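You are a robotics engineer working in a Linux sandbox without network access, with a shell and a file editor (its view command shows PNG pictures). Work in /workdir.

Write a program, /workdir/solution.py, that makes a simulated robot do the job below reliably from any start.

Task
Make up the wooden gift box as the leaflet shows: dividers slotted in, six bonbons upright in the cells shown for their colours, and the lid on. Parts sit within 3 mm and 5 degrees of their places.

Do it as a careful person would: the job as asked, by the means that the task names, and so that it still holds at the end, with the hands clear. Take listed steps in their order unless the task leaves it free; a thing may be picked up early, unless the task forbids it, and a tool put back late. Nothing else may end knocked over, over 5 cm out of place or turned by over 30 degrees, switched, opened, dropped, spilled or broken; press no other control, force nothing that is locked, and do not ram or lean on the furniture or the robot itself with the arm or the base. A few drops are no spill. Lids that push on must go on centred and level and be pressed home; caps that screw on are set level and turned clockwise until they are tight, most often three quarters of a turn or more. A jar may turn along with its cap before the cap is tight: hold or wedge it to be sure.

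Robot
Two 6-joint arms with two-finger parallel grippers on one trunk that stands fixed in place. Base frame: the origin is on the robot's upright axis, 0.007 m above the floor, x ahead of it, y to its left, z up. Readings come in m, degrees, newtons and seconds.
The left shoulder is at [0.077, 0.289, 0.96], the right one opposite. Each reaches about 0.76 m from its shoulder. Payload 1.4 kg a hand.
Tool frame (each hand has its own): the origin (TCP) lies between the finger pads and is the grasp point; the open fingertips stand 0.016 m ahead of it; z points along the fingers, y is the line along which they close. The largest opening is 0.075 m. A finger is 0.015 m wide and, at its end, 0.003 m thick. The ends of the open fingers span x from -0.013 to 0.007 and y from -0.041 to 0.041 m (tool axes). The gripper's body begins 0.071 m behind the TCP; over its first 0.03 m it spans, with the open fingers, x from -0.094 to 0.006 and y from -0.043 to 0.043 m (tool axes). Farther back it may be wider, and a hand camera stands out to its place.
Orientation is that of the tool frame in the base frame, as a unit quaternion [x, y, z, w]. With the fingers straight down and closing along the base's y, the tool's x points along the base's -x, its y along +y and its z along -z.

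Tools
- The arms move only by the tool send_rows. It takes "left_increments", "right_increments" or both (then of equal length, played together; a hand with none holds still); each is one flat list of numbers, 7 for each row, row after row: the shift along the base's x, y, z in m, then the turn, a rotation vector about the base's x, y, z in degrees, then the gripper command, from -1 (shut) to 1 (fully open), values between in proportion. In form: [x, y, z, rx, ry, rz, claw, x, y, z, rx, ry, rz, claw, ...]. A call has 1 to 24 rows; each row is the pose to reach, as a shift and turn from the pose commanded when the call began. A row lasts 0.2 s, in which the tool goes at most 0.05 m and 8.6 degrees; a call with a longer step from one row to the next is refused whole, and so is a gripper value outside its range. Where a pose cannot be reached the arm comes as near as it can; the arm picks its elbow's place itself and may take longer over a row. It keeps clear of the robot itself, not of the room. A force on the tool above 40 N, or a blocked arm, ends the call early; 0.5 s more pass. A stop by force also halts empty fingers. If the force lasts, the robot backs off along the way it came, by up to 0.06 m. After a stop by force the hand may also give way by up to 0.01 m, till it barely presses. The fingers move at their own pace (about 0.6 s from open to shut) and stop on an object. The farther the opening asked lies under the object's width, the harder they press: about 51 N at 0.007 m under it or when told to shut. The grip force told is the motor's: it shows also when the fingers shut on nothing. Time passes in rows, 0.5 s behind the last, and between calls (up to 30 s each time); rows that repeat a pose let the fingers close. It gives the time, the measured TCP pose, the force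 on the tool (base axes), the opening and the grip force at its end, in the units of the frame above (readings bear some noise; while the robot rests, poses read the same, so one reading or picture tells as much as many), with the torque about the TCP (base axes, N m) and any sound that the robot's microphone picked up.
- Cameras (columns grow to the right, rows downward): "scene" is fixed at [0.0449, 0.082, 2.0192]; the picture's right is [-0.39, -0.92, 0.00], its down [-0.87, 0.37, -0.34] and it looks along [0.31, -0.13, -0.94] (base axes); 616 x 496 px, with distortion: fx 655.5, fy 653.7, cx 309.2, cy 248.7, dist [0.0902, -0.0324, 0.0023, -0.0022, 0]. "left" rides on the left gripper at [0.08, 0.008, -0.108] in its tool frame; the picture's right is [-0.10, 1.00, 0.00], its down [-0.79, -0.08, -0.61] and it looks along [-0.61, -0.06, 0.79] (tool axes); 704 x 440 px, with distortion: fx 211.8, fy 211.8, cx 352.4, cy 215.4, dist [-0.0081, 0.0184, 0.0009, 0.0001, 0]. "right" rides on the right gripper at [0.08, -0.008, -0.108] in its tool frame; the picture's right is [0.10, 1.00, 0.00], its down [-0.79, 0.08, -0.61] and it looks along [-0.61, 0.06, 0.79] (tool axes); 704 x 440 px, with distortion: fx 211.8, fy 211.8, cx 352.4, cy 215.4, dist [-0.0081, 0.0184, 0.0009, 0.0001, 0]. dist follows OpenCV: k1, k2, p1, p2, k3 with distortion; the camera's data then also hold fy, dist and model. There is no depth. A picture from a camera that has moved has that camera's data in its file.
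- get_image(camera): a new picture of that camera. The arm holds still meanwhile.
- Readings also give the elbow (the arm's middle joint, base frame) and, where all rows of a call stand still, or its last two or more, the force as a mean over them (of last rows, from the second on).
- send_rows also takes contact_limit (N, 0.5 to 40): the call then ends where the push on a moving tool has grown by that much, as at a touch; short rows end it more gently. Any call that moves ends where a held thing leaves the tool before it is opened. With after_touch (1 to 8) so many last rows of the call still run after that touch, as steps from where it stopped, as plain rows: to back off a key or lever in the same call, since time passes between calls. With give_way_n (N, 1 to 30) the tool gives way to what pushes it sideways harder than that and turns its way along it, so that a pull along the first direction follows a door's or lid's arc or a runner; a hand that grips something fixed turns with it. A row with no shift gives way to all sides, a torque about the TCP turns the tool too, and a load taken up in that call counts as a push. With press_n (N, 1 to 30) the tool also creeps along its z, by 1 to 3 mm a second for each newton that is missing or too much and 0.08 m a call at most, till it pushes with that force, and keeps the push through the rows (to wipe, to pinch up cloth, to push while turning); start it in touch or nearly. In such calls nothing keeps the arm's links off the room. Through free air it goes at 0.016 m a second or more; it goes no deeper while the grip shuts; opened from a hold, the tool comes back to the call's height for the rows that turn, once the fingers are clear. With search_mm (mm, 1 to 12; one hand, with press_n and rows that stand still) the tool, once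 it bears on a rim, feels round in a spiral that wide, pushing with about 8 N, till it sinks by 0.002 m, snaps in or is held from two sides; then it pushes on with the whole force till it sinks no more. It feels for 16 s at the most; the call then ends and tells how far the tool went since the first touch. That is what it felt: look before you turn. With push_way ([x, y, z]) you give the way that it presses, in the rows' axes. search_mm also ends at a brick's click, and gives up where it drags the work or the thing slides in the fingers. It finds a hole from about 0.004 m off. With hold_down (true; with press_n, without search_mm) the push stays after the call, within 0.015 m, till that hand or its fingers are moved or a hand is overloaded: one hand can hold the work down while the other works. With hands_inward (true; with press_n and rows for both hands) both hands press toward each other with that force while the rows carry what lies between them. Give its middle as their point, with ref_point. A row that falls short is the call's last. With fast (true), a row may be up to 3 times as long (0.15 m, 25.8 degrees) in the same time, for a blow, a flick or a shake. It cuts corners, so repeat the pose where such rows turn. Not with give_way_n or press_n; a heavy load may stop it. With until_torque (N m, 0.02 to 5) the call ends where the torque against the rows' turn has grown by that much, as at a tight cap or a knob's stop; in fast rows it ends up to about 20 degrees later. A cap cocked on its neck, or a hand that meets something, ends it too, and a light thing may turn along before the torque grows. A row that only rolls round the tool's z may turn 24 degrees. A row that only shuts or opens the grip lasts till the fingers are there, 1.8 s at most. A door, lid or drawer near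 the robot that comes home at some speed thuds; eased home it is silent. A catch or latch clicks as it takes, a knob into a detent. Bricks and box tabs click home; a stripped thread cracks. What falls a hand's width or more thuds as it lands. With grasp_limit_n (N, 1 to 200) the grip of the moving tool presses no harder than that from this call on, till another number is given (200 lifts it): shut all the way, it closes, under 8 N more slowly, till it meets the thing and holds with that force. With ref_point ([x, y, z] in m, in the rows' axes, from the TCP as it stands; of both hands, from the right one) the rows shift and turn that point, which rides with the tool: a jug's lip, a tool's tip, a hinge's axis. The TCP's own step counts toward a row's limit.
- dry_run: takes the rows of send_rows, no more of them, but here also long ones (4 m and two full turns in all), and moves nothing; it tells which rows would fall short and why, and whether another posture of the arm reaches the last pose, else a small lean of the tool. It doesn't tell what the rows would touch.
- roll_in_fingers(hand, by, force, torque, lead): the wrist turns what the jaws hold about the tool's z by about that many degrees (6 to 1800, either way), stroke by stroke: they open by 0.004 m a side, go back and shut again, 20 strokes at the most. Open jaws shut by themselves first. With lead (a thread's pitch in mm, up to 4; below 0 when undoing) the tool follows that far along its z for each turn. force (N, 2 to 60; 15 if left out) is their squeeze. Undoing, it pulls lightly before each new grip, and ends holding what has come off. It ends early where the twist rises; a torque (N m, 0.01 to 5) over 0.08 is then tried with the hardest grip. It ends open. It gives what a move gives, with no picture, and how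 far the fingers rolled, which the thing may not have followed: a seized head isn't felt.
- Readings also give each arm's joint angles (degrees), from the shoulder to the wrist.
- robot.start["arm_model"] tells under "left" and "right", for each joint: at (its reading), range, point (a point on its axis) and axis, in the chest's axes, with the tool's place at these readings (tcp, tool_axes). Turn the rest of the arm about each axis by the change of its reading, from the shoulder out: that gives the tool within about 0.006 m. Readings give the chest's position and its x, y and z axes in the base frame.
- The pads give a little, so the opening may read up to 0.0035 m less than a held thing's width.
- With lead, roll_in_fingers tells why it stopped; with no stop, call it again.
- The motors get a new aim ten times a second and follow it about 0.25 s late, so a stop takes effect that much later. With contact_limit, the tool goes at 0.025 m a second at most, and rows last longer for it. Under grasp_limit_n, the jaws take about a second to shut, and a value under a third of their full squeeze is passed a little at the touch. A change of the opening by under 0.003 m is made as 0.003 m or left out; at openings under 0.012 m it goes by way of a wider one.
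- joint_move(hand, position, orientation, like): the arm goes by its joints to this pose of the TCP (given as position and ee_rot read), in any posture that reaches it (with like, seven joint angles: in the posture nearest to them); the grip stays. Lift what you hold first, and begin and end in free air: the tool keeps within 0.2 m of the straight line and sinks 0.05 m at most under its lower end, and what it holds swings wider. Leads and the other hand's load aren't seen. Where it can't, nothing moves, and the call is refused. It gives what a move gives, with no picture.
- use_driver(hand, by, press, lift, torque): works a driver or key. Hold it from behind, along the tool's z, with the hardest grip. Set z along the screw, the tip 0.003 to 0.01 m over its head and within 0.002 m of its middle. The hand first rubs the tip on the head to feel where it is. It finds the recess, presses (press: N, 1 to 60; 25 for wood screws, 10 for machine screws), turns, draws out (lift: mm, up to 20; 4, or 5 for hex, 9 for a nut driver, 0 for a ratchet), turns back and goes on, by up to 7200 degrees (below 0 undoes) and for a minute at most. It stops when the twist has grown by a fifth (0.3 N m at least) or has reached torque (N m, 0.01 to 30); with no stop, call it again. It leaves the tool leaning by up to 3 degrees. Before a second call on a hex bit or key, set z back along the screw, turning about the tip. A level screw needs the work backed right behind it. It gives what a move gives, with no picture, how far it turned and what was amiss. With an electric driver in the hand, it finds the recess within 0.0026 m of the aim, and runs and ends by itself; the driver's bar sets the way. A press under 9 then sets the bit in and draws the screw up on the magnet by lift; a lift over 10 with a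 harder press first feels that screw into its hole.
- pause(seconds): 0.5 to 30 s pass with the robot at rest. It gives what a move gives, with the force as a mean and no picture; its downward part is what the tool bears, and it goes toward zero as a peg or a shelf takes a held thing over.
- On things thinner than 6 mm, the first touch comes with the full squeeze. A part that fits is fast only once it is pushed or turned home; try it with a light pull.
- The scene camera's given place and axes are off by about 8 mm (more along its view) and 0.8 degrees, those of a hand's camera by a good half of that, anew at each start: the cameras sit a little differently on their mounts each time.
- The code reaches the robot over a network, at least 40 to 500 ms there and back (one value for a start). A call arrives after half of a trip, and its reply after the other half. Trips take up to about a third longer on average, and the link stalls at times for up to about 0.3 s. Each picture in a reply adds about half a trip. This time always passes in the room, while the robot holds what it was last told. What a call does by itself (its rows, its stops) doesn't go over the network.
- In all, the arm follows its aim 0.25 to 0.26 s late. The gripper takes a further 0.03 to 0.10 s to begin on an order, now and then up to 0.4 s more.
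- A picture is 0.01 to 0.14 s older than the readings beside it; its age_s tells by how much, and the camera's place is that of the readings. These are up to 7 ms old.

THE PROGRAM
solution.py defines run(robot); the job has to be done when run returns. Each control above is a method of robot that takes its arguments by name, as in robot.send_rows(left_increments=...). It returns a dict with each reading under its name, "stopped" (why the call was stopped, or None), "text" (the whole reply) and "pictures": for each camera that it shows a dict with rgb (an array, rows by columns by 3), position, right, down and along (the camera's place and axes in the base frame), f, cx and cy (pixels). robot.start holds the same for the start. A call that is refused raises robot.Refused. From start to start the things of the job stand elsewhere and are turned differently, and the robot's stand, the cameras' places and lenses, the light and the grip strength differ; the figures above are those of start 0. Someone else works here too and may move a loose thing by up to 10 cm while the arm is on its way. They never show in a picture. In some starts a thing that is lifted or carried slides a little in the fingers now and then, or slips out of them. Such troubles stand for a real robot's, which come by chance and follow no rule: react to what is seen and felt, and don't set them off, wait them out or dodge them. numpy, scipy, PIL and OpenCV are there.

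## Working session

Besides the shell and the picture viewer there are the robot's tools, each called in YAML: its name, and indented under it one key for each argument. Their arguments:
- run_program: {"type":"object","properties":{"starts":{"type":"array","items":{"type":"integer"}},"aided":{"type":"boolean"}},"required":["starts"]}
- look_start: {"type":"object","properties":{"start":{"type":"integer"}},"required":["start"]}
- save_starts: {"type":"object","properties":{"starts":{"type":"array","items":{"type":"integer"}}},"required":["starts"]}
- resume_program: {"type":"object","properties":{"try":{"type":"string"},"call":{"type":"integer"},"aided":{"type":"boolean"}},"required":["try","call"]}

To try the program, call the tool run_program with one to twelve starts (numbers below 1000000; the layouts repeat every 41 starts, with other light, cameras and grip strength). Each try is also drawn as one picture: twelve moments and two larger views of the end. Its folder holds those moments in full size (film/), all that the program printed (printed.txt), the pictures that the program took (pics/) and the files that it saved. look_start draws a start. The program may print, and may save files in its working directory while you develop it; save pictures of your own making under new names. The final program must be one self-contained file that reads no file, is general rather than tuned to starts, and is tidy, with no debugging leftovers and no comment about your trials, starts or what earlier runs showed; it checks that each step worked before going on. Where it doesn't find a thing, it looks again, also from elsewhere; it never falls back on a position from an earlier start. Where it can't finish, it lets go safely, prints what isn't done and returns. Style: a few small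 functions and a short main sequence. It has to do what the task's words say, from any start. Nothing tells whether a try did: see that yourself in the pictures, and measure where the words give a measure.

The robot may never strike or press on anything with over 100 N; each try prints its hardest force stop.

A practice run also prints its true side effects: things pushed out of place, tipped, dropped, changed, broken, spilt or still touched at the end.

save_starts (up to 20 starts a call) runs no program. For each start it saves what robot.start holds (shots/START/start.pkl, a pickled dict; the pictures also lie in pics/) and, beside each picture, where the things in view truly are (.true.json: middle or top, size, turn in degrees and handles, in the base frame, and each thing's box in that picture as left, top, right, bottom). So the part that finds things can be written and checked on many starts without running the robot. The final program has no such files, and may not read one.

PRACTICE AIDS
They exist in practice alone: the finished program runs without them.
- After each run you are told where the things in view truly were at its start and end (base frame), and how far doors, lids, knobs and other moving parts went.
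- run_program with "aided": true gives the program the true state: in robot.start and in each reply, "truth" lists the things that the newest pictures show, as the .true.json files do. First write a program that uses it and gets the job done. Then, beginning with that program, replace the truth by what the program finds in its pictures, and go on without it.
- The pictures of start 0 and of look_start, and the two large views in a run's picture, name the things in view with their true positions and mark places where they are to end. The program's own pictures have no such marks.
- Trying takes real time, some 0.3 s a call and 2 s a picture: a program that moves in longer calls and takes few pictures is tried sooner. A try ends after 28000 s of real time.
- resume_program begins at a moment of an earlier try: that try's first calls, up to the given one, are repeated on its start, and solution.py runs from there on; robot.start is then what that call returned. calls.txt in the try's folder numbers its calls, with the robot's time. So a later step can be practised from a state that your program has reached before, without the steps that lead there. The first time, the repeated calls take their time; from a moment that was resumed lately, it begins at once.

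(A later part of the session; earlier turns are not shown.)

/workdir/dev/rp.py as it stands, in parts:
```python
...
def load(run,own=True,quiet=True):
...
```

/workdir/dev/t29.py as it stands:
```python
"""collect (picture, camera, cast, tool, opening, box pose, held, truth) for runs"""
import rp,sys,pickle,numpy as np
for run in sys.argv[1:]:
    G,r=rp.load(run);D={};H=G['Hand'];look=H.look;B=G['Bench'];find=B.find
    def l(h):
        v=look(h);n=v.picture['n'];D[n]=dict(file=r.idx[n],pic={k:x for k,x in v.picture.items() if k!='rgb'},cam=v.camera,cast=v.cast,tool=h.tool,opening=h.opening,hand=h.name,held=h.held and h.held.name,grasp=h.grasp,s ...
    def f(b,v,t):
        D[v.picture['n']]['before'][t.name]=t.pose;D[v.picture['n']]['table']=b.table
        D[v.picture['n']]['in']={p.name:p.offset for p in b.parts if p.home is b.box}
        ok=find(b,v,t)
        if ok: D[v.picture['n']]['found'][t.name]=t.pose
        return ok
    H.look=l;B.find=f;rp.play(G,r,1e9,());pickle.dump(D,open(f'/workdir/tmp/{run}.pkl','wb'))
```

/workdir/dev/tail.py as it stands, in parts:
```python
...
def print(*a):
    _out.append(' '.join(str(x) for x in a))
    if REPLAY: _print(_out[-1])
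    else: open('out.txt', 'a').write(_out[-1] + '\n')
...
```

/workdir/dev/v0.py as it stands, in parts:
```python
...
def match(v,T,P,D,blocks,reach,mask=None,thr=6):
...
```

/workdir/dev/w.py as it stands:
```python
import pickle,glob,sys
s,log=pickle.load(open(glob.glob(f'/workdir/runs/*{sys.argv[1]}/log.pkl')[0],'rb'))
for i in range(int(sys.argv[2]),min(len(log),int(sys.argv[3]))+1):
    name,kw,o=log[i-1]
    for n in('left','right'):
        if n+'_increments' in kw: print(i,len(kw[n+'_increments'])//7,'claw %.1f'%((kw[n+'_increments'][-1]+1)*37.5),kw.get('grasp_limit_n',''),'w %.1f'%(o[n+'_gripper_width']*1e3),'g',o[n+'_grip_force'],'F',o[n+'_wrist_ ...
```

run_program:
  starts: [57,44,52,77,47,74,62,69,54,73]
  aided: true

```text
start 57: the program ran to its end; ended at 630 s after 279 calls; force stops 0; side effects: none; picture: runs/020_start57/film.png
truly, at the start (base frame, m): wooden gift box middle [0.322, 0.149, 0.758], turned -138.0 degrees; long divider middle [0.229, 0.348, 0.759], turned 16.0 degrees; short divider middle [0.239, 0.309, 0.759], turned 16.0 degrees; short divider middle [0.25, 0.271, 0.759], turned 16.0 degrees; brown bonbon middle [0.311, -0.008, 0.754], turned 98.0 degrees; purple bonbon middle [0.368, 0.0, 0.754], turned 98.0 degrees; green bonbon middle [0.376, -0.057, 0.754], turned 98.0 degrees; orange bonbon middle [0.426, 0.008, 0.754], turned 98.0 degrees; pink bonbon middle [0.433, -0.05, 0.754], turned 98.0 degrees; white bonbon middle [0.491, -0.042, 0.754], turned 98.0 degrees; gift box lid middle [0.485, 0.333, 0.752], turned -104.0 degrees; slat rack middle [0.239, 0.309, 0.747], turned -74.0 degrees; blue bonbon middle [0.483, 0.015, 0.754], turned 98.0 degrees; yellow bonbon middle [0.318, -0.065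, 0.754], turned 98.0 degrees; bonbon dish middle [0.401, -0.025, 0.742], turned -82.0 degrees; gift box leaflet middle [0.704, 0.177, 0.87], turned -86.0 degrees
truly, at the end (base frame, m): wooden gift box middle [0.317, 0.15, 0.758], turned -139.0 degrees; gift box lid middle [0.317, 0.149, 0.785], turned -139.0 degrees; slat rack middle [0.24, 0.309, 0.747], turned -74.0 degrees; yellow bonbon middle [0.318, -0.065, 0.754], turned 98.0 degrees; price rail middle [0.52, 0.728, 0.764], turned 5.0 degrees
END calls 279 pics 95 t 630.3 cpu 20

start 44: the program ran to its end; ended at 805 s after 378 calls; force stops 0; side effects: none; picture: runs/020_start44/film.png
truly, at the start (base frame, m): wooden gift box middle [0.642, 0.003, 0.765], turned -56.0 degrees; long divider middle [0.464, 0.208, 0.766], turned -11.0 degrees; short divider middle [0.456, 0.169, 0.766], turned -11.0 degrees; short divider middle [0.448, 0.13, 0.766], turned -11.0 degrees; brown bonbon middle [0.438, -0.152, 0.762], turned 70.0 degrees; purple bonbon middle [0.493, -0.172, 0.762], turned 70.0 degrees; green bonbon middle [0.473, -0.226, 0.762], turned 70.0 degrees; orange bonbon middle [0.547, -0.191, 0.762], turned 70.0 degrees; pink bonbon middle [0.528, -0.246, 0.762], turned 70.0 degrees; white bonbon middle [0.582, -0.266, 0.762], turned 70.0 degrees; gift box lid middle [0.686, 0.236, 0.759], turned -90.0 degrees; yellow bonbon middle [0.419, -0.207, 0.762], turned 70.0 degrees; slat rack middle [0.456, 0.169, 0.754], turned -101.0 degrees; bonbon dish middle [0.51, -0.209, 0.749], turned -110.0 degrees
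truly, at the end (base frame, m): wooden gift box middle [0.47, 0.004, 0.765], turned 29.0 degrees; gift box lid middle [0.471, 0.005, 0.793], turned -150.0 degrees; yellow bonbon middle [0.419, -0.207, 0.762], turned 70.0 degrees; bonbon dish middle [0.51, -0.209, 0.749], turned -110.0 degrees; slat rack middle [0.456, 0.168, 0.754], turned -101.0 degrees; blue bonbon middle [0.602, -0.211, 0.762], turned 70.0 degrees
ht hand): the held thing left the tool; the commanded pose is now the measured one
END calls 378 pics 132 t 804.7 cpu 23

start 52: the program ran to its end; ended at 664 s after 329 calls; force stops 0; side effects: none; picture: runs/020_start52/film.png
truly, at the start (base frame, m): wooden gift box middle [0.669, -0.022, 0.761], turned 8.0 degrees; long divider middle [0.547, 0.15, 0.762], turned -28.0 degrees; short divider middle [0.528, 0.115, 0.762], turned -28.0 degrees; short divider middle [0.51, 0.079, 0.762], turned -28.0 degrees; brown bonbon middle [0.403, -0.236, 0.758], turned 96.0 degrees; purple bonbon middle [0.461, -0.23, 0.758], turned 96.0 degrees; green bonbon middle [0.467, -0.288, 0.758], turned 96.0 degrees; orange bonbon middle [0.519, -0.224, 0.758], turned 96.0 degrees; pink bonbon middle [0.525, -0.281, 0.758], turned 96.0 degrees; white bonbon middle [0.583, -0.275, 0.758], turned 96.0 degrees; gift box lid middle [0.493, -0.068, 0.756], turned -102.0 degrees; yellow bonbon middle [0.41, -0.294, 0.758], turned 96.0 degrees; bonbon dish middle [0.493, -0.256, 0.745], turned -84.0 degrees; blue bonbon middle [0.576, -0.217, 0.758], turned 96.0 degrees; slat rack middle [0.528, 0.115, 0.75], turned -118.0 degrees
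truly, at the end (base frame, m): wooden gift box middle [0.421, -0.015, 0.761], turned 91.0 degrees; long divider middle [0.422, -0.015, 0.755], turned -89.0 degrees; short divider middle [0.422, -0.038, 0.755], turned 3.0 degrees; short divider middle [0.422, 0.007, 0.755], turned 1.0 degrees; brown bonbon middle [0.399, -0.015, 0.759], turned 93.0 degrees; purple bonbon middle [0.446, -0.059, 0.759], turned 94.0 degrees; green bonbon middle [0.398, 0.027, 0.759], turned 92.0 degrees; orange bonbon middle [0.445, 0.028, 0.759], turned 92.0 degrees; pink bonbon middle [0.4, -0.06, 0.759], turned 92.0 degrees; white bonbon middle [0.444, -0.014, 0.759], turned 93.0 degrees; gift box lid middle [0.422, -0.014, 0.789], turned -89.0 degrees; yellow bonbon middle [0.41, -0.294, 0.758], turned 96.0 degrees; bonbon dish middle [0.493, -0.256, 0.745], turned -84.0 degrees; blue bonbon middle [0.576, -0.217, 0.758], turned 96.0 degrees; slat rack middle [0.528, 0.114, 0.75], turned -117.0 degrees
END calls 329 pics 113 t 664.0 cpu 23

start 77: the program ran to its end; ended at 774 s after 384 calls; force stops 0; side effects: bonbon mango broken; picture: runs/020_start77/film.png
truly, at the start (base frame, m): wooden gift box middle [0.414, 0.019, 0.756], turned -95.0 degrees; long divider middle [0.494, 0.287, 0.757], turned 29.0 degrees; short divider middle [0.514, 0.252, 0.757], turned 29.0 degrees; short divider middle [0.533, 0.218, 0.757], turned 29.0 degrees; brown bonbon middle [0.493, -0.136, 0.752], turned 96.0 degrees; purple bonbon middle [0.551, -0.13, 0.752], turned 96.0 degrees; green bonbon middle [0.556, -0.188, 0.752], turned 96.0 degrees; orange bonbon middle [0.608, -0.125, 0.752], turned 96.0 degrees; pink bonbon middle [0.614, -0.182, 0.752],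 turned 96.0 degrees; white bonbon middle [0.672, -0.177, 0.752], turned 96.0 degrees; gift box lid middle [0.597, 0.019, 0.75], turned -99.0 degrees; slat rack middle [0.514, 0.252, 0.745], turned -61.0 degrees; yellow bonbon middle [0.498, -0.193, 0.752], turned 96.0 degrees
truly, at the end (base frame, m): wooden gift box middle [0.412, 0.029, 0.756], turned -95.0 degrees; long divider middle [0.412, 0.03, 0.75], turned -95.0 degrees; short divider middle [0.41, 0.008, 0.75], turned -5.0 degrees; short divider middle [0.414, 0.052, 0.75], turned -5.0 degrees; brown bonbon middle [0.39, 0.031, 0.753], turned 178.0 degrees; purple bonbon middle [0.601, -0.112, 0.752], turned 94.0 degrees; green bonbon middle [0.395, 0.077, 0.753], turned -176.0 degrees; orange bonbon middle [0.658, -0.107, 0.752], turned 93.0 degrees; pink bonbon middle [0.386, -0.01, 0.753], turned 167.0 degrees; white bonbon middle [0.72, -0.162, 0.752], turned 94.0 degrees; gift box lid middle [0.597, 0.019, 0.75], turned -99.0 degrees; slat rack middle [0.514, 0.253, 0.745], turned -61.0 degrees; yellow bonbon middle [0.546, -0.173, 0.752], turned 94.0 degrees
ent wrong too often. Not in place: orange bonbon, white bonbon, purple bonbon, lid
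END calls 384 pics 141 t 773.7 cpu 21

start 47: the program ran to its end; ended at 765 s after 331 calls; force stops 0; side effects: none; picture: runs/020_start47/film.png
truly, at the start (base frame, m): wooden gift box middle [0.384, 0.113, 0.751], turned 172.0 degrees; long divider middle [0.278, 0.37, 0.752], turned -11.0 degrees; short divider middle [0.271, 0.33, 0.752], turned -11.0 degrees; short divider middle [0.263, 0.291, 0.752], turned -11.0 degrees; brown bonbon middle [0.314, -0.033, 0.747], turned 94.0 degrees; purple bonbon middle [0.372, -0.03, 0.747], turned 94.0 degrees; green bonbon middle [0.375, -0.088, 0.747], turned 94.0 degrees; orange bonbon middle [0.43, -0.026, 0.747], turned 94.0 degrees; pink bonbon middle [0.433, -0.084, 0.747], turned 94.0 degrees; white bonbon middle [0.491, -0.081, 0.747], turned 94.0 degrees; gift box lid middle [0.5, 0.367, 0.745], turned 80.0 degrees; slat rack middle [0.271, 0.33, 0.74], turned -101.0 degrees; yellow bonbon middle [0.317, -0.091, 0.747], turned 94.0 degrees; blue bonbon middle [0.488, -0.023, 0.747], turned 94.0 degrees; bonbon dish middle [0.402, -0.057, 0.735], turned -86.0 degrees; gift box leaflet middle [0.739, 0.198, 0.863], turned -98.0 degrees
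truly, at the end (base frame, m): wooden gift box middle [0.374, 0.118, 0.751], turned 172.0 degrees; gift box lid middle [0.374, 0.117, 0.778], turned -8.0 degrees; slat rack middle [0.271, 0.33, 0.74], turned -101.0 degrees; yellow bonbon middle [0.317, -0.091, 0.747], turned 94.0 degrees; bonbon dish middle [0.402, -0.057, 0.735], turned -86.0 degrees; price rail middle [0.584, 0.695, 0.757], turned 2.0 degrees
ple bonbon is not where it was
Trying again: the purple bonbon is not where it was
END calls 331 pics 110 t 765.0 cpu 22

start 74: the program ran to its end; ended at 707 s after 298 calls; force stops 0; side effects: none; picture: runs/020_start74/film.png
truly, at the start (base frame, m): wooden gift box middle [0.339, 0.147, 0.757], turned -178.0 degrees; long divider middle [0.285, 0.333, 0.758], turned -27.0 degrees; short divider middle [0.267, 0.297, 0.758], turned -27.0 degrees; short divider middle [0.249, 0.262, 0.758], turned -27.0 degrees; brown bonbon middle [0.285, -0.06, 0.754], turned 95.0 degrees; purple bonbon middle [0.343, -0.055, 0.754], turned 95.0 degrees; green bonbon middle [0.347, -0.113, 0.754], turned 95.0 degrees; orange bonbon middle [0.4, -0.05, 0.754], turned 95.0 degrees; pink bonbon middle [0.405, -0.108, 0.754], turned 95.0 degrees; white bonbon middle [0.463, -0.104, 0.754], turned 95.0 degrees; gift box lid middle [0.47, 0.304, 0.751], turned -96.0 degrees; slat rack middle [0.267, 0.297, 0.746], turned -117.0 degrees; yellow bonbon middle [0.29, -0.118, 0.754], turned 95.0 degrees; blue bonbon middle [0.458, -0.046, 0.754], turned 95.0 degrees; gift box leaflet middle [0.678, 0.138, 0.87], turned -94.0 degrees; bonbon dish middle [0.374, -0.082, 0.741], turned -85.0 degrees
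truly, at the end (base frame, m): wooden gift box middle [0.331, 0.149, 0.757], turned -178.0 degrees; long divider middle [0.331, 0.149, 0.751], turned 2.0 degrees; short divider middle [0.309, 0.148, 0.751], turned -89.0 degrees; short divider middle [0.352, 0.15, 0.751], turned -88.0 degrees; brown bonbon middle [0.33, 0.169, 0.755], turned 52.0 degrees; purple bonbon middle [0.343, -0.055, 0.754], turned 95.0 degrees; green bonbon middle [0.374, 0.173, 0.755], turned 96.0 degrees; orange bonbon middle [0.375, 0.128, 0.755], turned 98.0 degrees; pink bonbon middle [0.286, 0.17, 0.755], turned 10.0 degrees; white bonbon middle [0.332, 0.126, 0.755], turned -172.0 degrees; gift box lid middle [0.47, 0.304, 0.751], turned -96.0 degrees; slat rack middle [0.266, 0.297, 0.746], turned -117.0 degrees; yellow bonbon middle [0.29, -0.118, 0.754], turned 95.0 degrees; bonbon dish middle [0.374, -0.082, 0.741], turned -85.0 degrees; price rail middle [0.58, 0.667, 0.763], turned 0.0 degrees; cross brace middle [0.58, 0.713, 0.769], turned 0.0 degrees
 it was
Stopping, as a step went wrong too often. Not in place: purple bonbon, lid
END calls 298 pics 103 t 707.2 cpu 21

start 62: the program ran to its end; ended at 364 s after 143 calls; force stops 0; side effects: bonbon matcha is still touched; picture: runs/020_start62/film.png
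truly, at the start (base frame, m): wooden gift box middle [0.373, 0.094, 0.769], turned 37.0 degrees; long divider middle [0.317, 0.327, 0.77], turned 3.0 degrees; short divider middle [0.319, 0.287, 0.77], turned 3.0 degrees; short divider middle [0.322, 0.247, 0.77], turned 3.0 degrees; brown bonbon middle [0.235, -0.054, 0.766], turned 90.0 degrees; purple bonbon middle [0.293, -0.055, 0.766], turned 90.0 degrees; green bonbon middle [0.292, -0.113, 0.766], turned 90.0 degrees; orange bonbon middle [0.351, -0.055, 0.766], turned 90.0 degrees; pink bonbon middle [0.35, -0.113, 0.766], turned 90.0 degrees; white bonbon middle [0.408, -0.113, 0.766], turned 90.0 degrees; gift box lid middle [0.5, 0.276, 0.764], turned -90.0 degrees; yellow bonbon middle [0.234, -0.112, 0.766], turned 90.0 degrees; slat rack middle [0.319, 0.287, 0.758], turned -87.0 degrees; bonbon dish middle [0.322, -0.084, 0.753], turned -90.0 degrees; blue bonbon middle [0.409, -0.055, 0.766], turned 90.0 degrees; gift box leaflet middle [0.696, 0.055, 0.882], turned -83.0 degrees
truly, at the end (base frame, m): wooden gift box middle [0.366, 0.098, 0.769], turned 35.0 degrees; long divider middle [0.366, 0.097, 0.763], turned 35.0 degrees; short divider middle [0.348, 0.085, 0.763], turned -54.0 degrees; short divider middle [0.384, 0.11, 0.763], turned -43.0 degrees; brown bonbon middle [0.235, -0.054, 0.766], turned 90.0 degrees; purple bonbon middle [0.293, -0.055, 0.766], turned 90.0 degrees; green bonbon middle [0.283, 0.415, 0.937], turned 93.0 degrees; orange bonbon middle [0.351, -0.055, 0.766], turned 90.0 degrees; pink bonbon middle [0.35, -0.113, 0.766], turned 90.0 degrees; white bonbon middle [0.408, -0.113, 0.766], turned 90.0 degrees; gift box lid middle [0.5, 0.276, 0.764], turned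 -90.0 degrees; slat rack middle [0.319, 0.287, 0.758], turned -87.0 degrees; yellow bonbon middle [0.234, -0.112, 0.766], turned 90.0 degrees; bonbon dish middle [0.322, -0.084, 0.753], turned -90.0 degrees; blue bonbon middle [0.409, -0.055, 0.766], turned 90.0 degrees
 bonbon, brown bonbon, pink bonbon, orange bonbon, white bonbon, purple bonbon, lid
END calls 143 pics 56 t 363.8 cpu 19

start 69: the program ran to its end; ended at 905 s after 365 calls; force stops 0; side effects: none; picture: runs/020_start69/film.png
truly, at the start (base frame, m): wooden gift box middle [0.432, 0.064, 0.764], turned 104.0 degrees; long divider middle [0.527, 0.332, 0.765], turned 28.0 degrees; short divider middle [0.546, 0.297, 0.765], turned 28.0 degrees; short divider middle [0.565, 0.261, 0.765], turned 28.0 degrees; brown bonbon middle [0.438, -0.137, 0.761], turned 105.0 degrees; purple bonbon middle [0.494, -0.121, 0.761], turned 105.0 degrees; green bonbon middle [0.509, -0.178, 0.761], turned 105.0 degrees; orange bonbon middle [0.55, -0.106, 0.761], turned 105.0 degrees; pink bonbon middle [0.565, -0.162, 0.761], turned 105.0 degrees; white bonbon middle [0.621, -0.147, 0.761], turned 105.0 degrees; gift box lid middle [0.59, 0.078, 0.759], turned 88.0 degrees; yellow bonbon middle [0.453, -0.193, 0.761], turned 105.0 degrees; bonbon dish middle [0.529, -0.142, 0.748], turned -75.0 degrees; blue bonbon middle [0.606, -0.091, 0.761], turned 105.0 degrees; slat rack middle [0.546, 0.297, 0.753], turned -62.0 degrees
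truly, at the end (base frame, m): wooden gift box middle [0.429, 0.073, 0.764], turned 103.0 degrees; gift box lid middle [0.429, 0.074, 0.792], turned 103.0 degrees; slat rack middle [0.547, 0.296, 0.753], turned -62.0 degrees; yellow bonbon middle [0.453, -0.193, 0.761], turned 105.0 degrees; bonbon dish middle [0.529, -0.142, 0.748], turned -75.0 degrees
END calls 365 pics 126 t 905.1 cpu 24

start 54: the program ran to its end; ended at 656 s after 308 calls; force stops 0; side effects: none; picture: runs/020_start54/film.png
truly, at the start (base frame, m): wooden gift box middle [0.578, -0.117, 0.767], turned -161.0 degrees; long divider middle [0.501, 0.171, 0.768], turned -1.0 degrees; short divider middle [0.5, 0.131, 0.768], turned -1.0 degrees; short divider middle [0.499, 0.091, 0.768], turned -1.0 degrees; brown bonbon middle [0.389, -0.265, 0.764], turned 91.0 degrees; purple bonbon middle [0.447, -0.264, 0.764], turned 91.0 degrees; green bonbon middle [0.448, -0.322, 0.764], turned 91.0 degrees; orange bonbon middle [0.505, -0.263, 0.764], turned 91.0 degrees; pink bonbon middle [0.506, -0.321, 0.764], turned 91.0 degrees; white bonbon middle [0.564, -0.32, 0.764], turned 91.0 degrees; gift box lid middle [0.638, 0.058, 0.761], turned -100.0 degrees; yellow bonbon middle [0.39, -0.323, 0.764], turned 91.0 degrees; slat rack middle [0.5, 0.131, 0.756], turned -91.0 degrees; bonbon dish middle [0.477, -0.292, 0.751], turned -89.0 degrees
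truly, at the end (base frame, m): wooden gift box middle [0.441, -0.036, 0.767], turned -149.0 degrees; gift box lid middle [0.441, -0.036, 0.795], turned -149.0 degrees; yellow bonbon middle [0.39, -0.323, 0.764], turned 91.0 degrees; bonbon dish middle [0.477, -0.292, 0.751], turned -89.0 degrees; blue bonbon middle [0.563, -0.262, 0.764], turned 91.0 degrees; slat rack middle [0.499, 0.132, 0.756], turned -91.0 degrees
ht hand): the held thing left the tool; the commanded pose is now the measured one
END calls 308 pics 105 t 655.7 cpu 24

start 73: the program ran to its end; ended at 711 s after 292 calls; force stops 0; side effects: none; picture: runs/020_start73/film.png
truly, at the start (base frame, m): wooden gift box middle [0.581, -0.023, 0.762], turned -127.0 degrees; long divider middle [0.409, 0.084, 0.763], turned 12.0 degrees; short divider middle [0.418, 0.045, 0.763], turned 12.0 degrees; short divider middle [0.426, 0.006, 0.763], turned 12.0 degrees; brown bonbon middle [0.317, -0.197, 0.759], turned 93.0 degrees; purple bonbon middle [0.375, -0.194, 0.759], turned 93.0 degrees; green bonbon middle [0.378, -0.252, 0.759], turned 93.0 degrees; orange bonbon middle [0.433, -0.19, 0.759], turned 93.0 degrees; pink bonbon middle [0.436, -0.248, 0.759], turned 93.0 degrees; white bonbon middle [0.494, -0.245, 0.759], turned 93.0 degrees; gift box lid middle [0.535, 0.197, 0.757], turned -98.0 degrees; yellow bonbon middle [0.32, -0.255, 0.759], turned 93.0 degrees; bonbon dish middle [0.405, -0.221, 0.746], turned -87.0 degrees; blue bonbon middle [0.491, -0.187, 0.759], turned 93.0 degrees; slat rack middle [0.418, 0.045, 0.751], turned -78.0 degrees
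truly, at the end (base frame, m): wooden gift box middle [0.385, -0.102, 0.762], turned -178.0 degrees; gift box lid middle [0.385, -0.102, 0.79], turned 2.0 degrees; yellow bonbon middle [0.32, -0.255, 0.759], turned 93.0 degrees; bonbon dish middle [0.405, -0.221, 0.746], turned -87.0 degrees; blue bonbon middle [0.491, -0.187, 0.759], turned 93.0 degrees; slat rack middle [0.417, 0.046, 0.751], turned -78.0 degrees
END calls 292 pics 98 t 711.2 cpu 22
```

```bash
cd /workdir && cat > dev/b <<'E'
#!/usr/bin/env python3
"""brief report of a batch"""
import sys,glob,re
for d in sorted(glob.glob(f'/workdir/runs/{sys.argv[1]}*')):
    o=[]
    for l in open(d+'/out.txt'):
        l=l.strip();m=re.match(r'SEAT #(\d+) (\w+).*? (inf|[-\d.]+) \[.*?\] (?:T\[(.*?)\] (\d+))? ?([\d.]+)',l)
        if m:
            t=[float(x) for x in m[4].split()] if m[4] else None
            o.append('%s%s %s'%(m[2][:2],m[1],m[3])+('/%.1f'%(t[0]**2+t[1]**2)**.5+(' TILT'+m[5] if int(m[5])>2 else '') if t else ''))
        elif l.startswith('Trying'): o.append('!'+re.sub('the | bonbon| divider','',l[14:])[:42])
        elif l.startswith('BACK'): o[-1]+=l[5:]
        elif l.startswith(('Stopping','CARRY')) or 'Error' in l: o.append(re.sub(' +',' ',l)[:60])
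        elif 'TEXT' in l and ('heard' in l or 'reach' in l): o.append(l.split()[0]+('reach' if 'reach' in l else re.search('heard[^\']*',l)[0]))
    print(d[14:],'; '.join(o))
E
dev/b 020
```

```text
020_start44 CARRY box [626 -7 121] [460 0 29]; lo72 0.7/0.0; sh96 0.4/1.1; sh122 0.5/0.2; !green is not where it was#127; gr155 0.8/1.0; br183 2.4/2.7; pi211 1.1/1.4; or235 0.7/1.4; wh265 0.2/0.5; !hand does not come into line with purple#272; !right hand was stopped: stopped in row 18 #284; pu315 3.1/2.9; pu350 0.8/0.9; li375 0.6/1.5
020_start47 lo46 0.3/0.0; sh71 1.3/0.3; sh97 1.7/1.1; !green is not where it was#102; gr133 2.9/3.4; gr159 0.6/0.4; br185 2.1/1.6; pi213 0.9/0.4; or238 1.4/1.6; wh263 0.5/0.5; !purple is not where it was#270; !purple is not where it was#279; pu303 1.3/1.7; li329 0.2/1.0
020_start52 CARRY lid [494 -83 76] [ 680 -210 105]; CARRY box [669 -41 6] [430 -40 89]; lo81 0.7/1.0; sh105 0.6/1.2; sh131 0.6/0.9; gr156 1.7/1.3; br183 0.7/1.5; pi208 0.7/1.1; or230 1.7/1.5; wh252 0.6/1.6; pu278 2.9/3.8; pu304 1.2/1.3; li327 0.5/1.4
020_start54 CARRY box [ 570 -126 17] [440 -40 29]; lo65 0.3/0.0; sh89 0.2/0.2; sh115 0.8/1.1; gr142 0.6/0.6; br164 0.7/1.6; pi186 0.6/0.7; or213 0.6/0.7; wh235 0.6/0.5; !right hand was stopped: stopped in row 7 (#249; pu276 1.5/1.7; li305 0.4/0.0
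020_start57 lo47 0.6/0.0; sh75 0.5/0.9; sh99 0.4/1.0; gr122 1.2/0.4; br143 0.8/0.3; pi170 0.7/0.0; or196 2.2/2.5; wh220 1.0/0.9; pu250 1.5/1.2; li277 0.6/1.1
020_start62 lo47 1.0/1.0; sh71 0.3/1.1; sh95 0.2/0.1; gr119 inf/49.3 TILT15; Stopping, as the green bonbon is nowhere to be seen. Not in 
020_start69 lo52 0.6/0.0; sh77 0.4/0.6; sh101 0.7/1.5; gr131 2.2/1.5; br155 1.1/0.1; pi183 2.6/2.7; pi209 0.8/0.5; or245 1.8/1.7; wh275 1.7/2.2; pu308 3.3/2.2; pu338 1.3/2.1; li363 0.5/1.0
020_start73 CARRY box [577 -38 51] [ 390 -100 0]; lo61 0.7/0.0; sh88 1.3/0.8; sh114 2.0/0.8; gr138 1.0/1.1; br165 1.5/1.9; pi190 0.3/0.2; or211 0.4/0.8; wh239 0.2/0.4; pu264 0.2/1.2; li289 1.5/0.0
020_start74 lo45 0.5/0.0; sh69 1.3/0.3; sh93 0.4/0.3; gr119 0.6/0.6; br140 1.4/2.4; pi165 0.8/0.2; or186 1.2/1.2; wh222 0.3/0.6; !purple is not where it was#231; !purple is not where it was#240; !purple is not where it was#249; !purple is not where it was#258; !purple is not where it was#267; !purple is not where it was#276; !purple is not where it was#285; !purple is not where it was#294; Stopping, as a step went wrong too often. Not in place: purp
020_start77 lo50 1.6/0.0; sh77 0.9/1.3; sh101 0.9/0.9; gr128 3.9/3.8; gr158 1.9/1.8; br185 1.0/1.0; pi215 0.0/3.3; !right hand was stopped: stopped in row 7 (#232; !orange is not in hand#258; !fingers have missed orange#280; !fingers have missed orange#297; !hand does not come into line with orange#316; !fingers have missed orange#333; !orange is not where it was#344; !hand does not come into line with orange#380; Stopping, as a step went wrong too often. Not in place: oran
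```

```bash
cd /workdir && dev/s 020_start54 236 276 | cut -c1-118; grep -h -A1 'TEXT' runs/020_start54/out.txt | cut -c1-400; python3 dev/w.py 020_start54 243 252; dev/s 020_start62 96 120| cut -c1-118;  python3 dev/w.py 020_start62 108 118
```

```text
 #239 purple bonbon [1.1 2.1 22.2 0.2 0.2 0.0] q 0.98 F [-1 0 1] z 5.8
 #242 purple bonbon [-4.7 -0.7 5.0 0.1 -0.1 -0.3] q 0.93 F [0 0 1] z 1.4
 #244 purple bonbon [3.0 -0.3 -2.2 -0.1 0.2 -0.5] q 0.97 F [0 1 1] z 4.0
 #246 purple bonbon [0.1 -0.7 0.2 -0.0 0.1 -0.1] q 0.92 F [0 0 0] z 3.7
Trying again: the right hand was stopped: stopped in row 7 (right hand): the held thing left the tool; the commanded p
 BACK #249
 PICK #253 purple bonbon right at [441.2 -285.5 750.8] tilt 20 yaw -1 to yaw 30
 #256 purple bonbon [-0.1 3.5 21.3 -0.2 0.1 -0.7] q 0.98 F [0 0 2] z 5.1
 #259 purple bonbon [-2.8 -0.4 2.8 -0.4 -0.5 -0.7] q 0.92 F [1 0 1] z 2.8
 #261 purple bonbon [0.1 -0.6 0.3 -0.2 0.2 -0.4] q 0.93 F [-1 0 1] z 3.5
 #265 [0.4 0.6 47.7 0.1 -0.2 -0.2] T[-1.7 0.0 49.5] 0 q 0.97 0.94 slid [-1.0 0.6 0.1] F0 w27.2
 #267 [0.1 0.9 22.6 -3.4 0.2 0.3] T[-2.1 1.4 24.5] 4 q 0.97 0.00 slid [-1.0 0.6 0.1] F1 w27.2
 #269 [-0.2 -0.1 3.7 -3.7 -0.0 0.2] T[-2.6 0.5 5.5] 4 q 0.94 0.00 slid [-1.0 0.6 0.1] F1 w27.2
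 #276 box [-20.8 16.3 49.0 -10.2 18.0 58.9] q 0.87 F [0 1 0] z 3.1
 SEAT #276 purple bonbon 1.5 [-1.5 0.1] T[-1.7 0.0 0.5] 0 0.81
 PICK #276 lid left at [634.5 47.9 747.3] tilt 35 yaw -10 to yaw -60
   #249 TEXT ["right joints allow a turn about the tool's z of: [120.0, -120.0]", 'stopped in row 7 (right hand): the held thing left the tool; the commanded pose is now the measured one']
Trying again: the right hand was stopped: stopped in row 7 (right hand): the held thing left the tool; the commanded pose is now the measured one
--
   #300 TEXT ["left joints allow a turn about the tool's z of: [100.0, -130.0]", "stopped in row 14 (left hand): the force on the tool changed by as much as was asked; the commanded pose now lies on the row's line, as far along as the tool got"]
 SEAT #305 lid 0.4 [-3.2 10.1 -0.  -0.4 -0.  -0.3] T[0.  0.  0.5] 0 0.91
243 10 claw 44.4  w 44.2 g 0.0 F [0.0, 0.6, 0.8] z 776.9
245 13 claw 44.4  w 44.2 g 0.0 F [0.1, 0.1, 0.3] z 779.0
247 3 claw 25.7 5 w 27.2 g 5.3 F [-0.8, -0.2, 1.2] z 779.0
248 7 claw 25.7  w 27.2 g 5.5 F [0.2, 0.1, -0.6] z 792.0
249 17 claw 25.7  w 24.4 g 0.0 F [1.1, 0.6, -0.5] z 822.1
250 4 claw 25.7  w 24.4 g 0.1 F [-0.2, 0.3, -0.7] z 825.5
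251 3 claw 25.7 5 w 24.4 g 0.1 F [-0.1, 0.2, -1.8] z 825.5
252 15 claw 25.7  w 24.4 g 0.0 F [-0.9, 0.5, -1.3] z 930.6
 #98 green bonbon [-1.5 3.4 23.6 -0.1 -0.1 -0.7] q 1.00 F [0 0 0] z 4.8
 #101 green bonbon [-0.2 -0.3 1.9 -0.1 0.1 -0.5] q 1.00 F [1 -1 0] z 4.0
 #103 green bonbon [-0.5 -0.1 -0.6 -0.1 0.3 -0.3] q 0.93 F [1 1 0] z 4.2
 #107 [1.9 0.4 47.8 0.2 0.1 0.6] T[2.4 1.1 45.5] 1 q 1.00 0.82 slid [-0.1 1.6 -0.3] F-1 w26.6
 #109 [-0.5 1.0 23.3 3.4 0.1 0.1] T[-0.4 0.7 21.5] 4 q 0.99 0.82 slid [-0.1 1.6 -0.3] F0 w26.6
 #111 [-0.7 -0.2 3.9 3.9 -0.0 -0.1] T[-0.2 -0.7 1.5] 4 q 0.99 0.00 slid [-0.1 1.6 -0.3] F0 w26.6
 #113 [0.3 0.2 5.0 3.9 0.1 -0.1] T[1.2 -0.5 3.5] 4 q 0.99 0.00 slid [-0.1 1.6 -0.3] F0 w26.6
 #119 box [5.2 -0.4 49.1 19.1 5.3 -148.1] q 0.87 F [1 0 0] z -0.7
 SEAT #119 green bonbon inf [8.1 -6.7] T[25.0 -42.5 44.5] 15 0.33
Stopping, as the green bonbon is nowhere to be seen.0 Not in place: green bonbon, brown bonbon, pink bonbon, orange bo
END calls 143 pics 56 t 363.8 cpu 19
108 17 claw 25.7  w 26.6 g 7.1 F [0.5, 0.6, 0.4] z 797.0
110 14 claw 25.7  w 26.6 g 7.3 F [-1.1, -0.1, -0.2] z 777.0
112 11 claw 25.7  w 26.6 g 6.9 F [0.3, 0.4, 0.3] z 778.3
114 6 claw 25.7  w 26.6 g 7.3 F [-1.4, 1.2, 5.7] z 774.6
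115 3 claw 29.1 5 w 29.2 g 0.6 F [-1.4, 0.0, 0.8] z 772.5
116 10 claw 29.1  w 29.2 g 0.4 F [0.3, 0.3, -2.3] z 813.8
118 24 claw 29.1  w 29.2 g 1.0 F [1.4, 0.0, -0.1] z 820.4
```

```bash
cd /workdir && cat > dev/t42.py <<'E'
import pickle,glob,sys
for d in sorted(glob.glob('/workdir/runs/%s_start*'%sys.argv[1])):
    s,log=pickle.load(open(d+'/log.pkl','rb'));o=[];w0={}
    for n,(name,kw,r) in enumerate(log):
        if name!='send_rows': continue
        h='left' if 'left_increments' in kw else 'right';c=(kw[h+'_increments'][6]+1)*37.5;w=r[h+'_gripper_width']*1e3
        if 'grasp_limit_n' in kw and 27<c<35: o.append('%.1f>%.1f:%.1f'%(w0.get(h,0),c,w)+('!%.0f'%r[h+'_grip_force'] if r[h+'_grip_force']>.5 else ''))
        w0[h]=w
    print(d[-7:],*o[:7])
E
python3 dev/t42.py 020; dev/s 020_start77 215 262| cut -c1-118;  python3 dev/w.py 020_start77 228 258
```

```text
start44 27.3>29.8:30.2 27.1>29.6:30.0 27.3>29.8:30.2 27.3>29.8:30.2 26.9>29.4:29.8 24.6>27.1:27.5 27.5>30.0:29.8
start47 26.9>29.4:30.3 30.3>30.4:30.3 27.2>29.7:30.3 27.5>30.0:30.3 27.5>30.0:30.6 27.2>29.7:30.3 27.5>30.0:30.6
start52 27.3>29.8:30.4 27.3>29.8:30.4 27.5>30.0:30.4 27.5>30.0:30.4 27.5>30.0:30.4 27.1>29.6:29.9 29.9>30.4:29.9
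start54 26.6>29.1:29.7 27.4>29.9:30.5 27.4>29.9:30.5 27.4>29.9:30.5 27.2>29.7:30.2 27.2>29.7:30.2
start57 27.4>29.9:30.4 27.0>29.5:30.0 26.8>29.3:29.8 26.8>29.3:29.5 27.4>29.9:30.4 26.8>29.3:29.8 30.4>29.2:30.4
start62 26.6>29.1:29.2!1
start69 27.0>29.5:30.0 27.0>29.5:30.0 27.0>29.5:30.0 16.0>30.4:30.0 27.8>30.3:30.7 27.0>29.5:30.0 27.0>29.5:30.0
start73 27.4>29.9:30.4 26.9>29.4:29.9 27.4>29.9:30.4 26.7>29.2:29.7 27.6>30.1:30.6 27.6>30.1:30.6 75.0>29.2:28.8
start74 27.2>29.7:30.3 27.2>29.7:30.3 27.2>29.7:30.3 27.2>29.7:30.3 27.2>29.7:30.3
start77 27.1>29.6:30.0 30.0>30.4:30.0 27.7>30.2:30.4 27.5>30.0:30.2 27.3>29.8:30.0 26.7>29.7:29.6 25.8>28.8:28.6
 #215 box [3.9 55.5 47.3 -6.0 24.3 28.9] q 0.99 F [3 2 -1] z 1.6
 SEAT #215 pink bonbon 0.0 [2.5 -0.2] T[3.3 0.1 -0.5] 0 0.52
 PICK #215 orange bonbon right at [623.8 -118.6 734.8] tilt 30 yaw 13 to yaw 85
 #219 orange bonbon [3.1 -1.1 19.7 -0.1 0.2 0.7] q 0.97 F [1 0 1] z 8.5
 #222 orange bonbon [-1.9 -1.4 2.6 -0.0 0.2 0.1] q 0.95 F [-1 -1 2] z 7.3
 #224 orange bonbon [0.6 -0.7 -1.7 0.1 0.5 0.3] q 0.95 F [1 0 1] z 7.9
 #226 orange bonbon [-2.2 0.8 -0.5 0.2 0.3 -0.1] q 0.95 F [0 1 0] z 7.1
 #228 orange bonbon [3.5 1.2 1.1 0.0 0.2 0.3] q 1.00 F [0 0 0] z 8.0
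 #230 orange bonbon [-1.6 -0.0 1.6 -0.0 0.3 -0.1] q 0.94 F [0 0 0] z 6.9
Trying again: the right hand was stopped: stopped in row 7 (right hand): the held thing left the tool; the commanded p
 BACK #232
 PICK #236 orange bonbon right at [640.0 -117.2 714.7] tilt 30 yaw 12 to yaw 85
 #240 orange bonbon [4.1 -9.1 10.5 -0.1 0.3 -0.9] q 0.91 F [-2 0 1] z -3.0
 #243 orange bonbon [-3.0 -0.7 2.7 -0.2 0.3 0.4] q 0.89 F [-2 -1 3] z -3.5
 #245 orange bonbon [3.3 0.6 2.3 -0.1 -0.0 0.7] q 0.92 F [-2 -1 9] z -3.1
 #247 orange bonbon [3.4 0.6 1.7 0.2 -1.0 -0.0] q 0.86 F [1 0 8] z -3.3
 #249 orange bonbon [-2.9 -0.1 2.0 0.0 -0.2 0.1] q 0.92 F [-6 -4 8] z -4.0
 #251 orange bonbon [-2.7 0.0 2.2 0.1 0.5 -0.1] q 0.86 F [-3 -2 12] z -4.6
 #253 orange bonbon [-2.2 -0.0 1.9 -0.0 0.5 0.3] q 0.81 F [-4 -3 16] z -4.8
Trying again: the orange bonbon is not in the hand
 BACK #258
229 11 claw 44.4  w 44.3 g 0.1 F [-0.2, 0.2, 0.3] z 760.9
231 3 claw 25.7 5 w 27.1 g 7.1 F [1.7, 0.0, 0.0] z 758.1
232 7 claw 25.7  w 26.0 g 0.0 F [0.9, 1.0, -0.6] z 769.6
233 12 claw 25.7  w 26.0 g 0.0 F [-1.1, 1.1, 0.0] z 801.3
234 3 claw 25.7 5 w 26.0 g 0.0 F [-0.7, -0.3, -1.0] z 801.3
235 20 claw 25.7  w 26.0 g 0.1 F [0.7, 0.4, 0.4] z 936.5
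237 3 claw 44.4 200 w 44.1 g 0.1 F [0.7, 0.5, 0.0] z 936.6
238 13 claw 44.4  w 44.1 g 0.0 F [-3.3, -1.1, 0.7] z 833.2
239 12 claw 44.4  w 44.1 g 0.0 F [-1.9, -0.2, 0.7] z 759.8
241 5 claw 44.4  w 44.1 g 0.0 F [-1.0, -1.2, 0.2] z 770.0
242 15 claw 44.4  w 44.1 g 0.0 F [-1.6, -1.0, 3.3] z 751.5
244 10 claw 44.4  w 44.1 g 0.0 F [-2.1, -1.4, 9.2] z 751.3
246 11 claw 44.4  w 44.1 g 0.2 F [0.9, 0.0, 8.3] z 750.1
248 11 claw 44.4  w 44.1 g 0.1 F [-5.9, -3.7, 8.5] z 750.0
250 11 claw 44.4  w 44.1 g 0.1 F [-3.4, -2.5, 12.2] z 750.0
252 10 claw 44.4  w 43.9 g 0.1 F [-4.2, -3.2, 15.6] z 749.5
254 3 claw 25.7 5 w 26.9 g 1.6 F [-3.6, -1.2, 14.9] z 749.6
255 7 claw 25.7  w 26.7 g 0.0 F [-1.1, 0.0, 0.3] z 754.2
256 14 claw 25.7  w 26.7 g 0.0 F [3.3, 1.4, 0.0] z 792.0
257 13 claw 25.7  w 26.7 g 0.0 F [-2.0, -0.9, 0.6] z 802.9
```

```bash
cd /workdir && V='(2,(252,50,452,230),4)' python3 dev/rp.py 020_start77 215 230 240 253; cp tmp/a.png tmp/b.png; V='(2,(252,50,452,230),4)' python3 dev/rp.py 020_start74 226 231 237 240; python3 -c "
import cv2,numpy as np;cv2.imwrite('tmp/a.png',np.vstack([cv2.imread('tmp/b.png'),cv2.imread('tmp/a.png')]))
import pickle
s,log=pickle.load(open('runs/020_start77/log.pkl','rb'))
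for n in (230,236,240,253,258):
    print(n,[(t['name'][:6],t['centre'],t['tilt']) for t in log[n-1][2]['truth'] if 'orange' in t['name'] or 'dish' in t['name']])
"
```

```text
230 [('orange', [0.608, -0.125, 0.752], 0), ('bonbon', [0.582, -0.156, 0.74], 0)]
236 [('orange', [0.607, -0.124, 0.752], 0), ('bonbon', [0.582, -0.156, 0.74], 0)]
240 [('orange', [0.607, -0.124, 0.752], 0), ('bonbon', [0.582, -0.156, 0.74], 0)]
253 [('orange', [0.607, -0.124, 0.752], 0), ('bonbon', [0.582, -0.156, 0.74], 0)]
258 [('orange', [0.608, -0.124, 0.752], 0), ('bonbon', [0.582, -0.156, 0.74], 0)]
```

View /workdir/tmp/a.png

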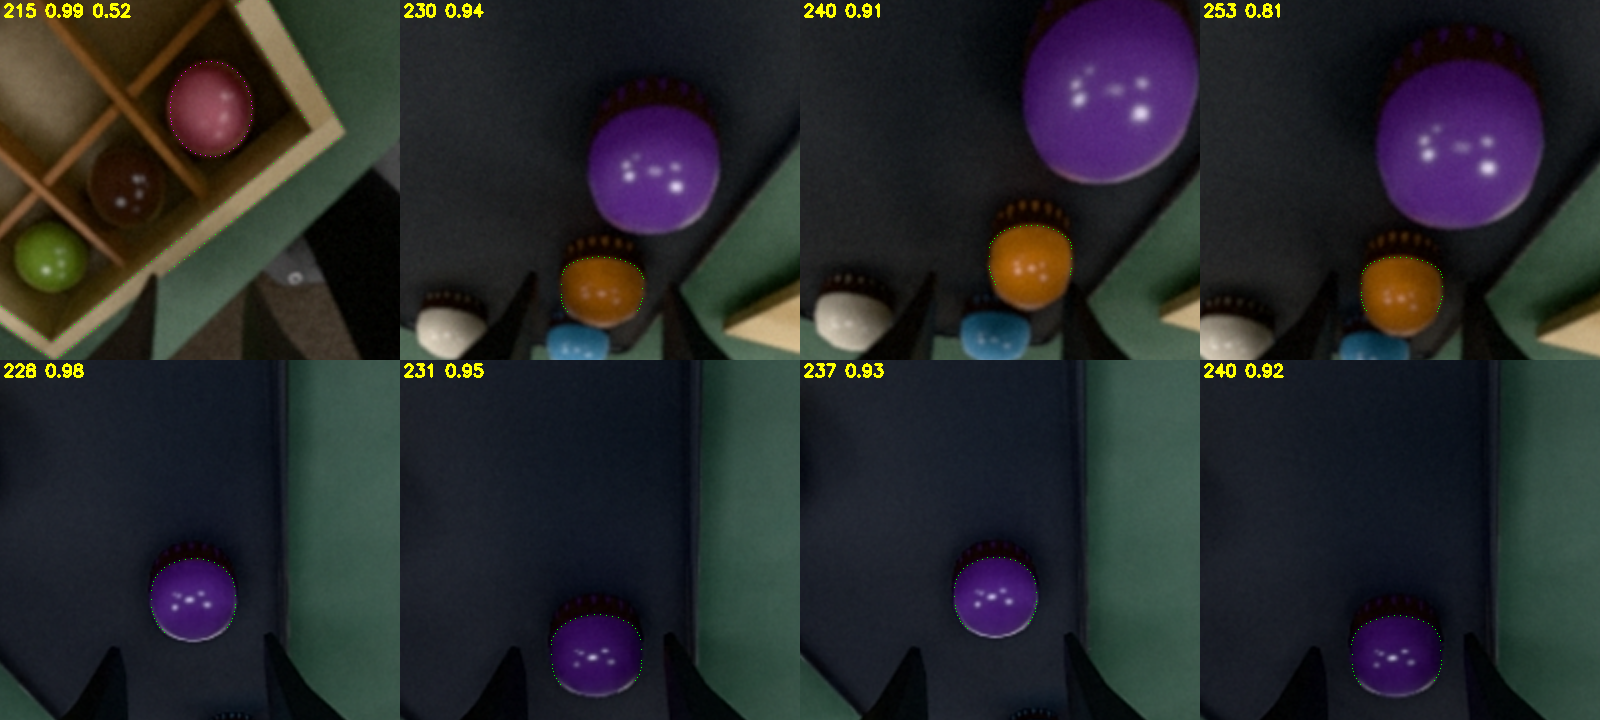

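```bash
cd /workdir && cat > dev/t42.py <<'E'
import pickle,glob,sys
for d in sorted(glob.glob('/workdir/runs/%s_start*'%sys.argv[1])):
    s,log=pickle.load(open(d+'/log.pkl','rb'));o=[];w0={}
    for n,(name,kw,r) in enumerate(log):
        if name!='send_rows': continue
        h='left' if 'left_increments' in kw else 'right';c=(kw[h+'_increments'][6]+1)*37.5;w=r[h+'_gripper_width']*1e3
        if 'grasp_limit_n' in kw and (20<c<27 if len(sys.argv)<3 else 27<c<35): o.append(('b' if w0.get(h,0)<35 else '')+'%.1f/%.1f'%(w,r[h+'_grip_force']))
        w0[h]=w
    print(d[-7:],*o[:9])
E
python3 dev/t42.py 020; cd dev; (python3 t29.py 020_start44 020_start47 020_start52 020_start54 020_start57 & python3 t29.py 020_start62 020_start69 020_start73 020_start74 020_start77; wait)
```

```text
start44 23.1/0.1 b20.2/0.0 27.3/4.1 27.1/4.7 27.3/5.7 27.3/4.5 26.9/6.0 27.5/3.0 b24.6/10.8
start47 26.9/7.1 b27.2/6.1 27.5/6.2 27.5/5.3 27.2/6.6 27.5/5.4 27.5/5.2
start52 23.1/0.0 b20.2/0.1 27.3/5.2 27.3/4.8 27.5/4.9 27.5/4.6 27.5/5.1 27.1/6.1 b27.1/5.9
start54 23.2/0.1 26.6/7.0 27.4/4.1 27.4/4.4 27.4/5.6 27.2/6.0 27.2/5.3 b24.4/0.1 27.2/4.1
start57 27.4/5.6 27.0/6.7 26.8/8.3 26.8/7.6 27.4/5.2 26.8/4.9
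start62 26.6/7.5
start69 27.0/4.9 27.0/5.0 27.0/4.9 b27.8/4.0 27.0/4.8 27.0/5.3 27.0/4.3 b26.5/4.4
start73 22.5/0.0 b20.0/0.2 27.4/6.6 26.9/6.1 27.4/5.7 27.4/5.0 27.6/4.0 27.6/4.4
start74 27.2/5.5 27.2/5.4 27.2/4.6 27.2/4.6 27.2/5.0
start77 27.1/5.2 b27.7/3.1 27.5/4.5 27.3/4.8 27.1/7.1 b26.0/0.0 26.9/1.6 b26.7/0.1 26.7/0.0
```

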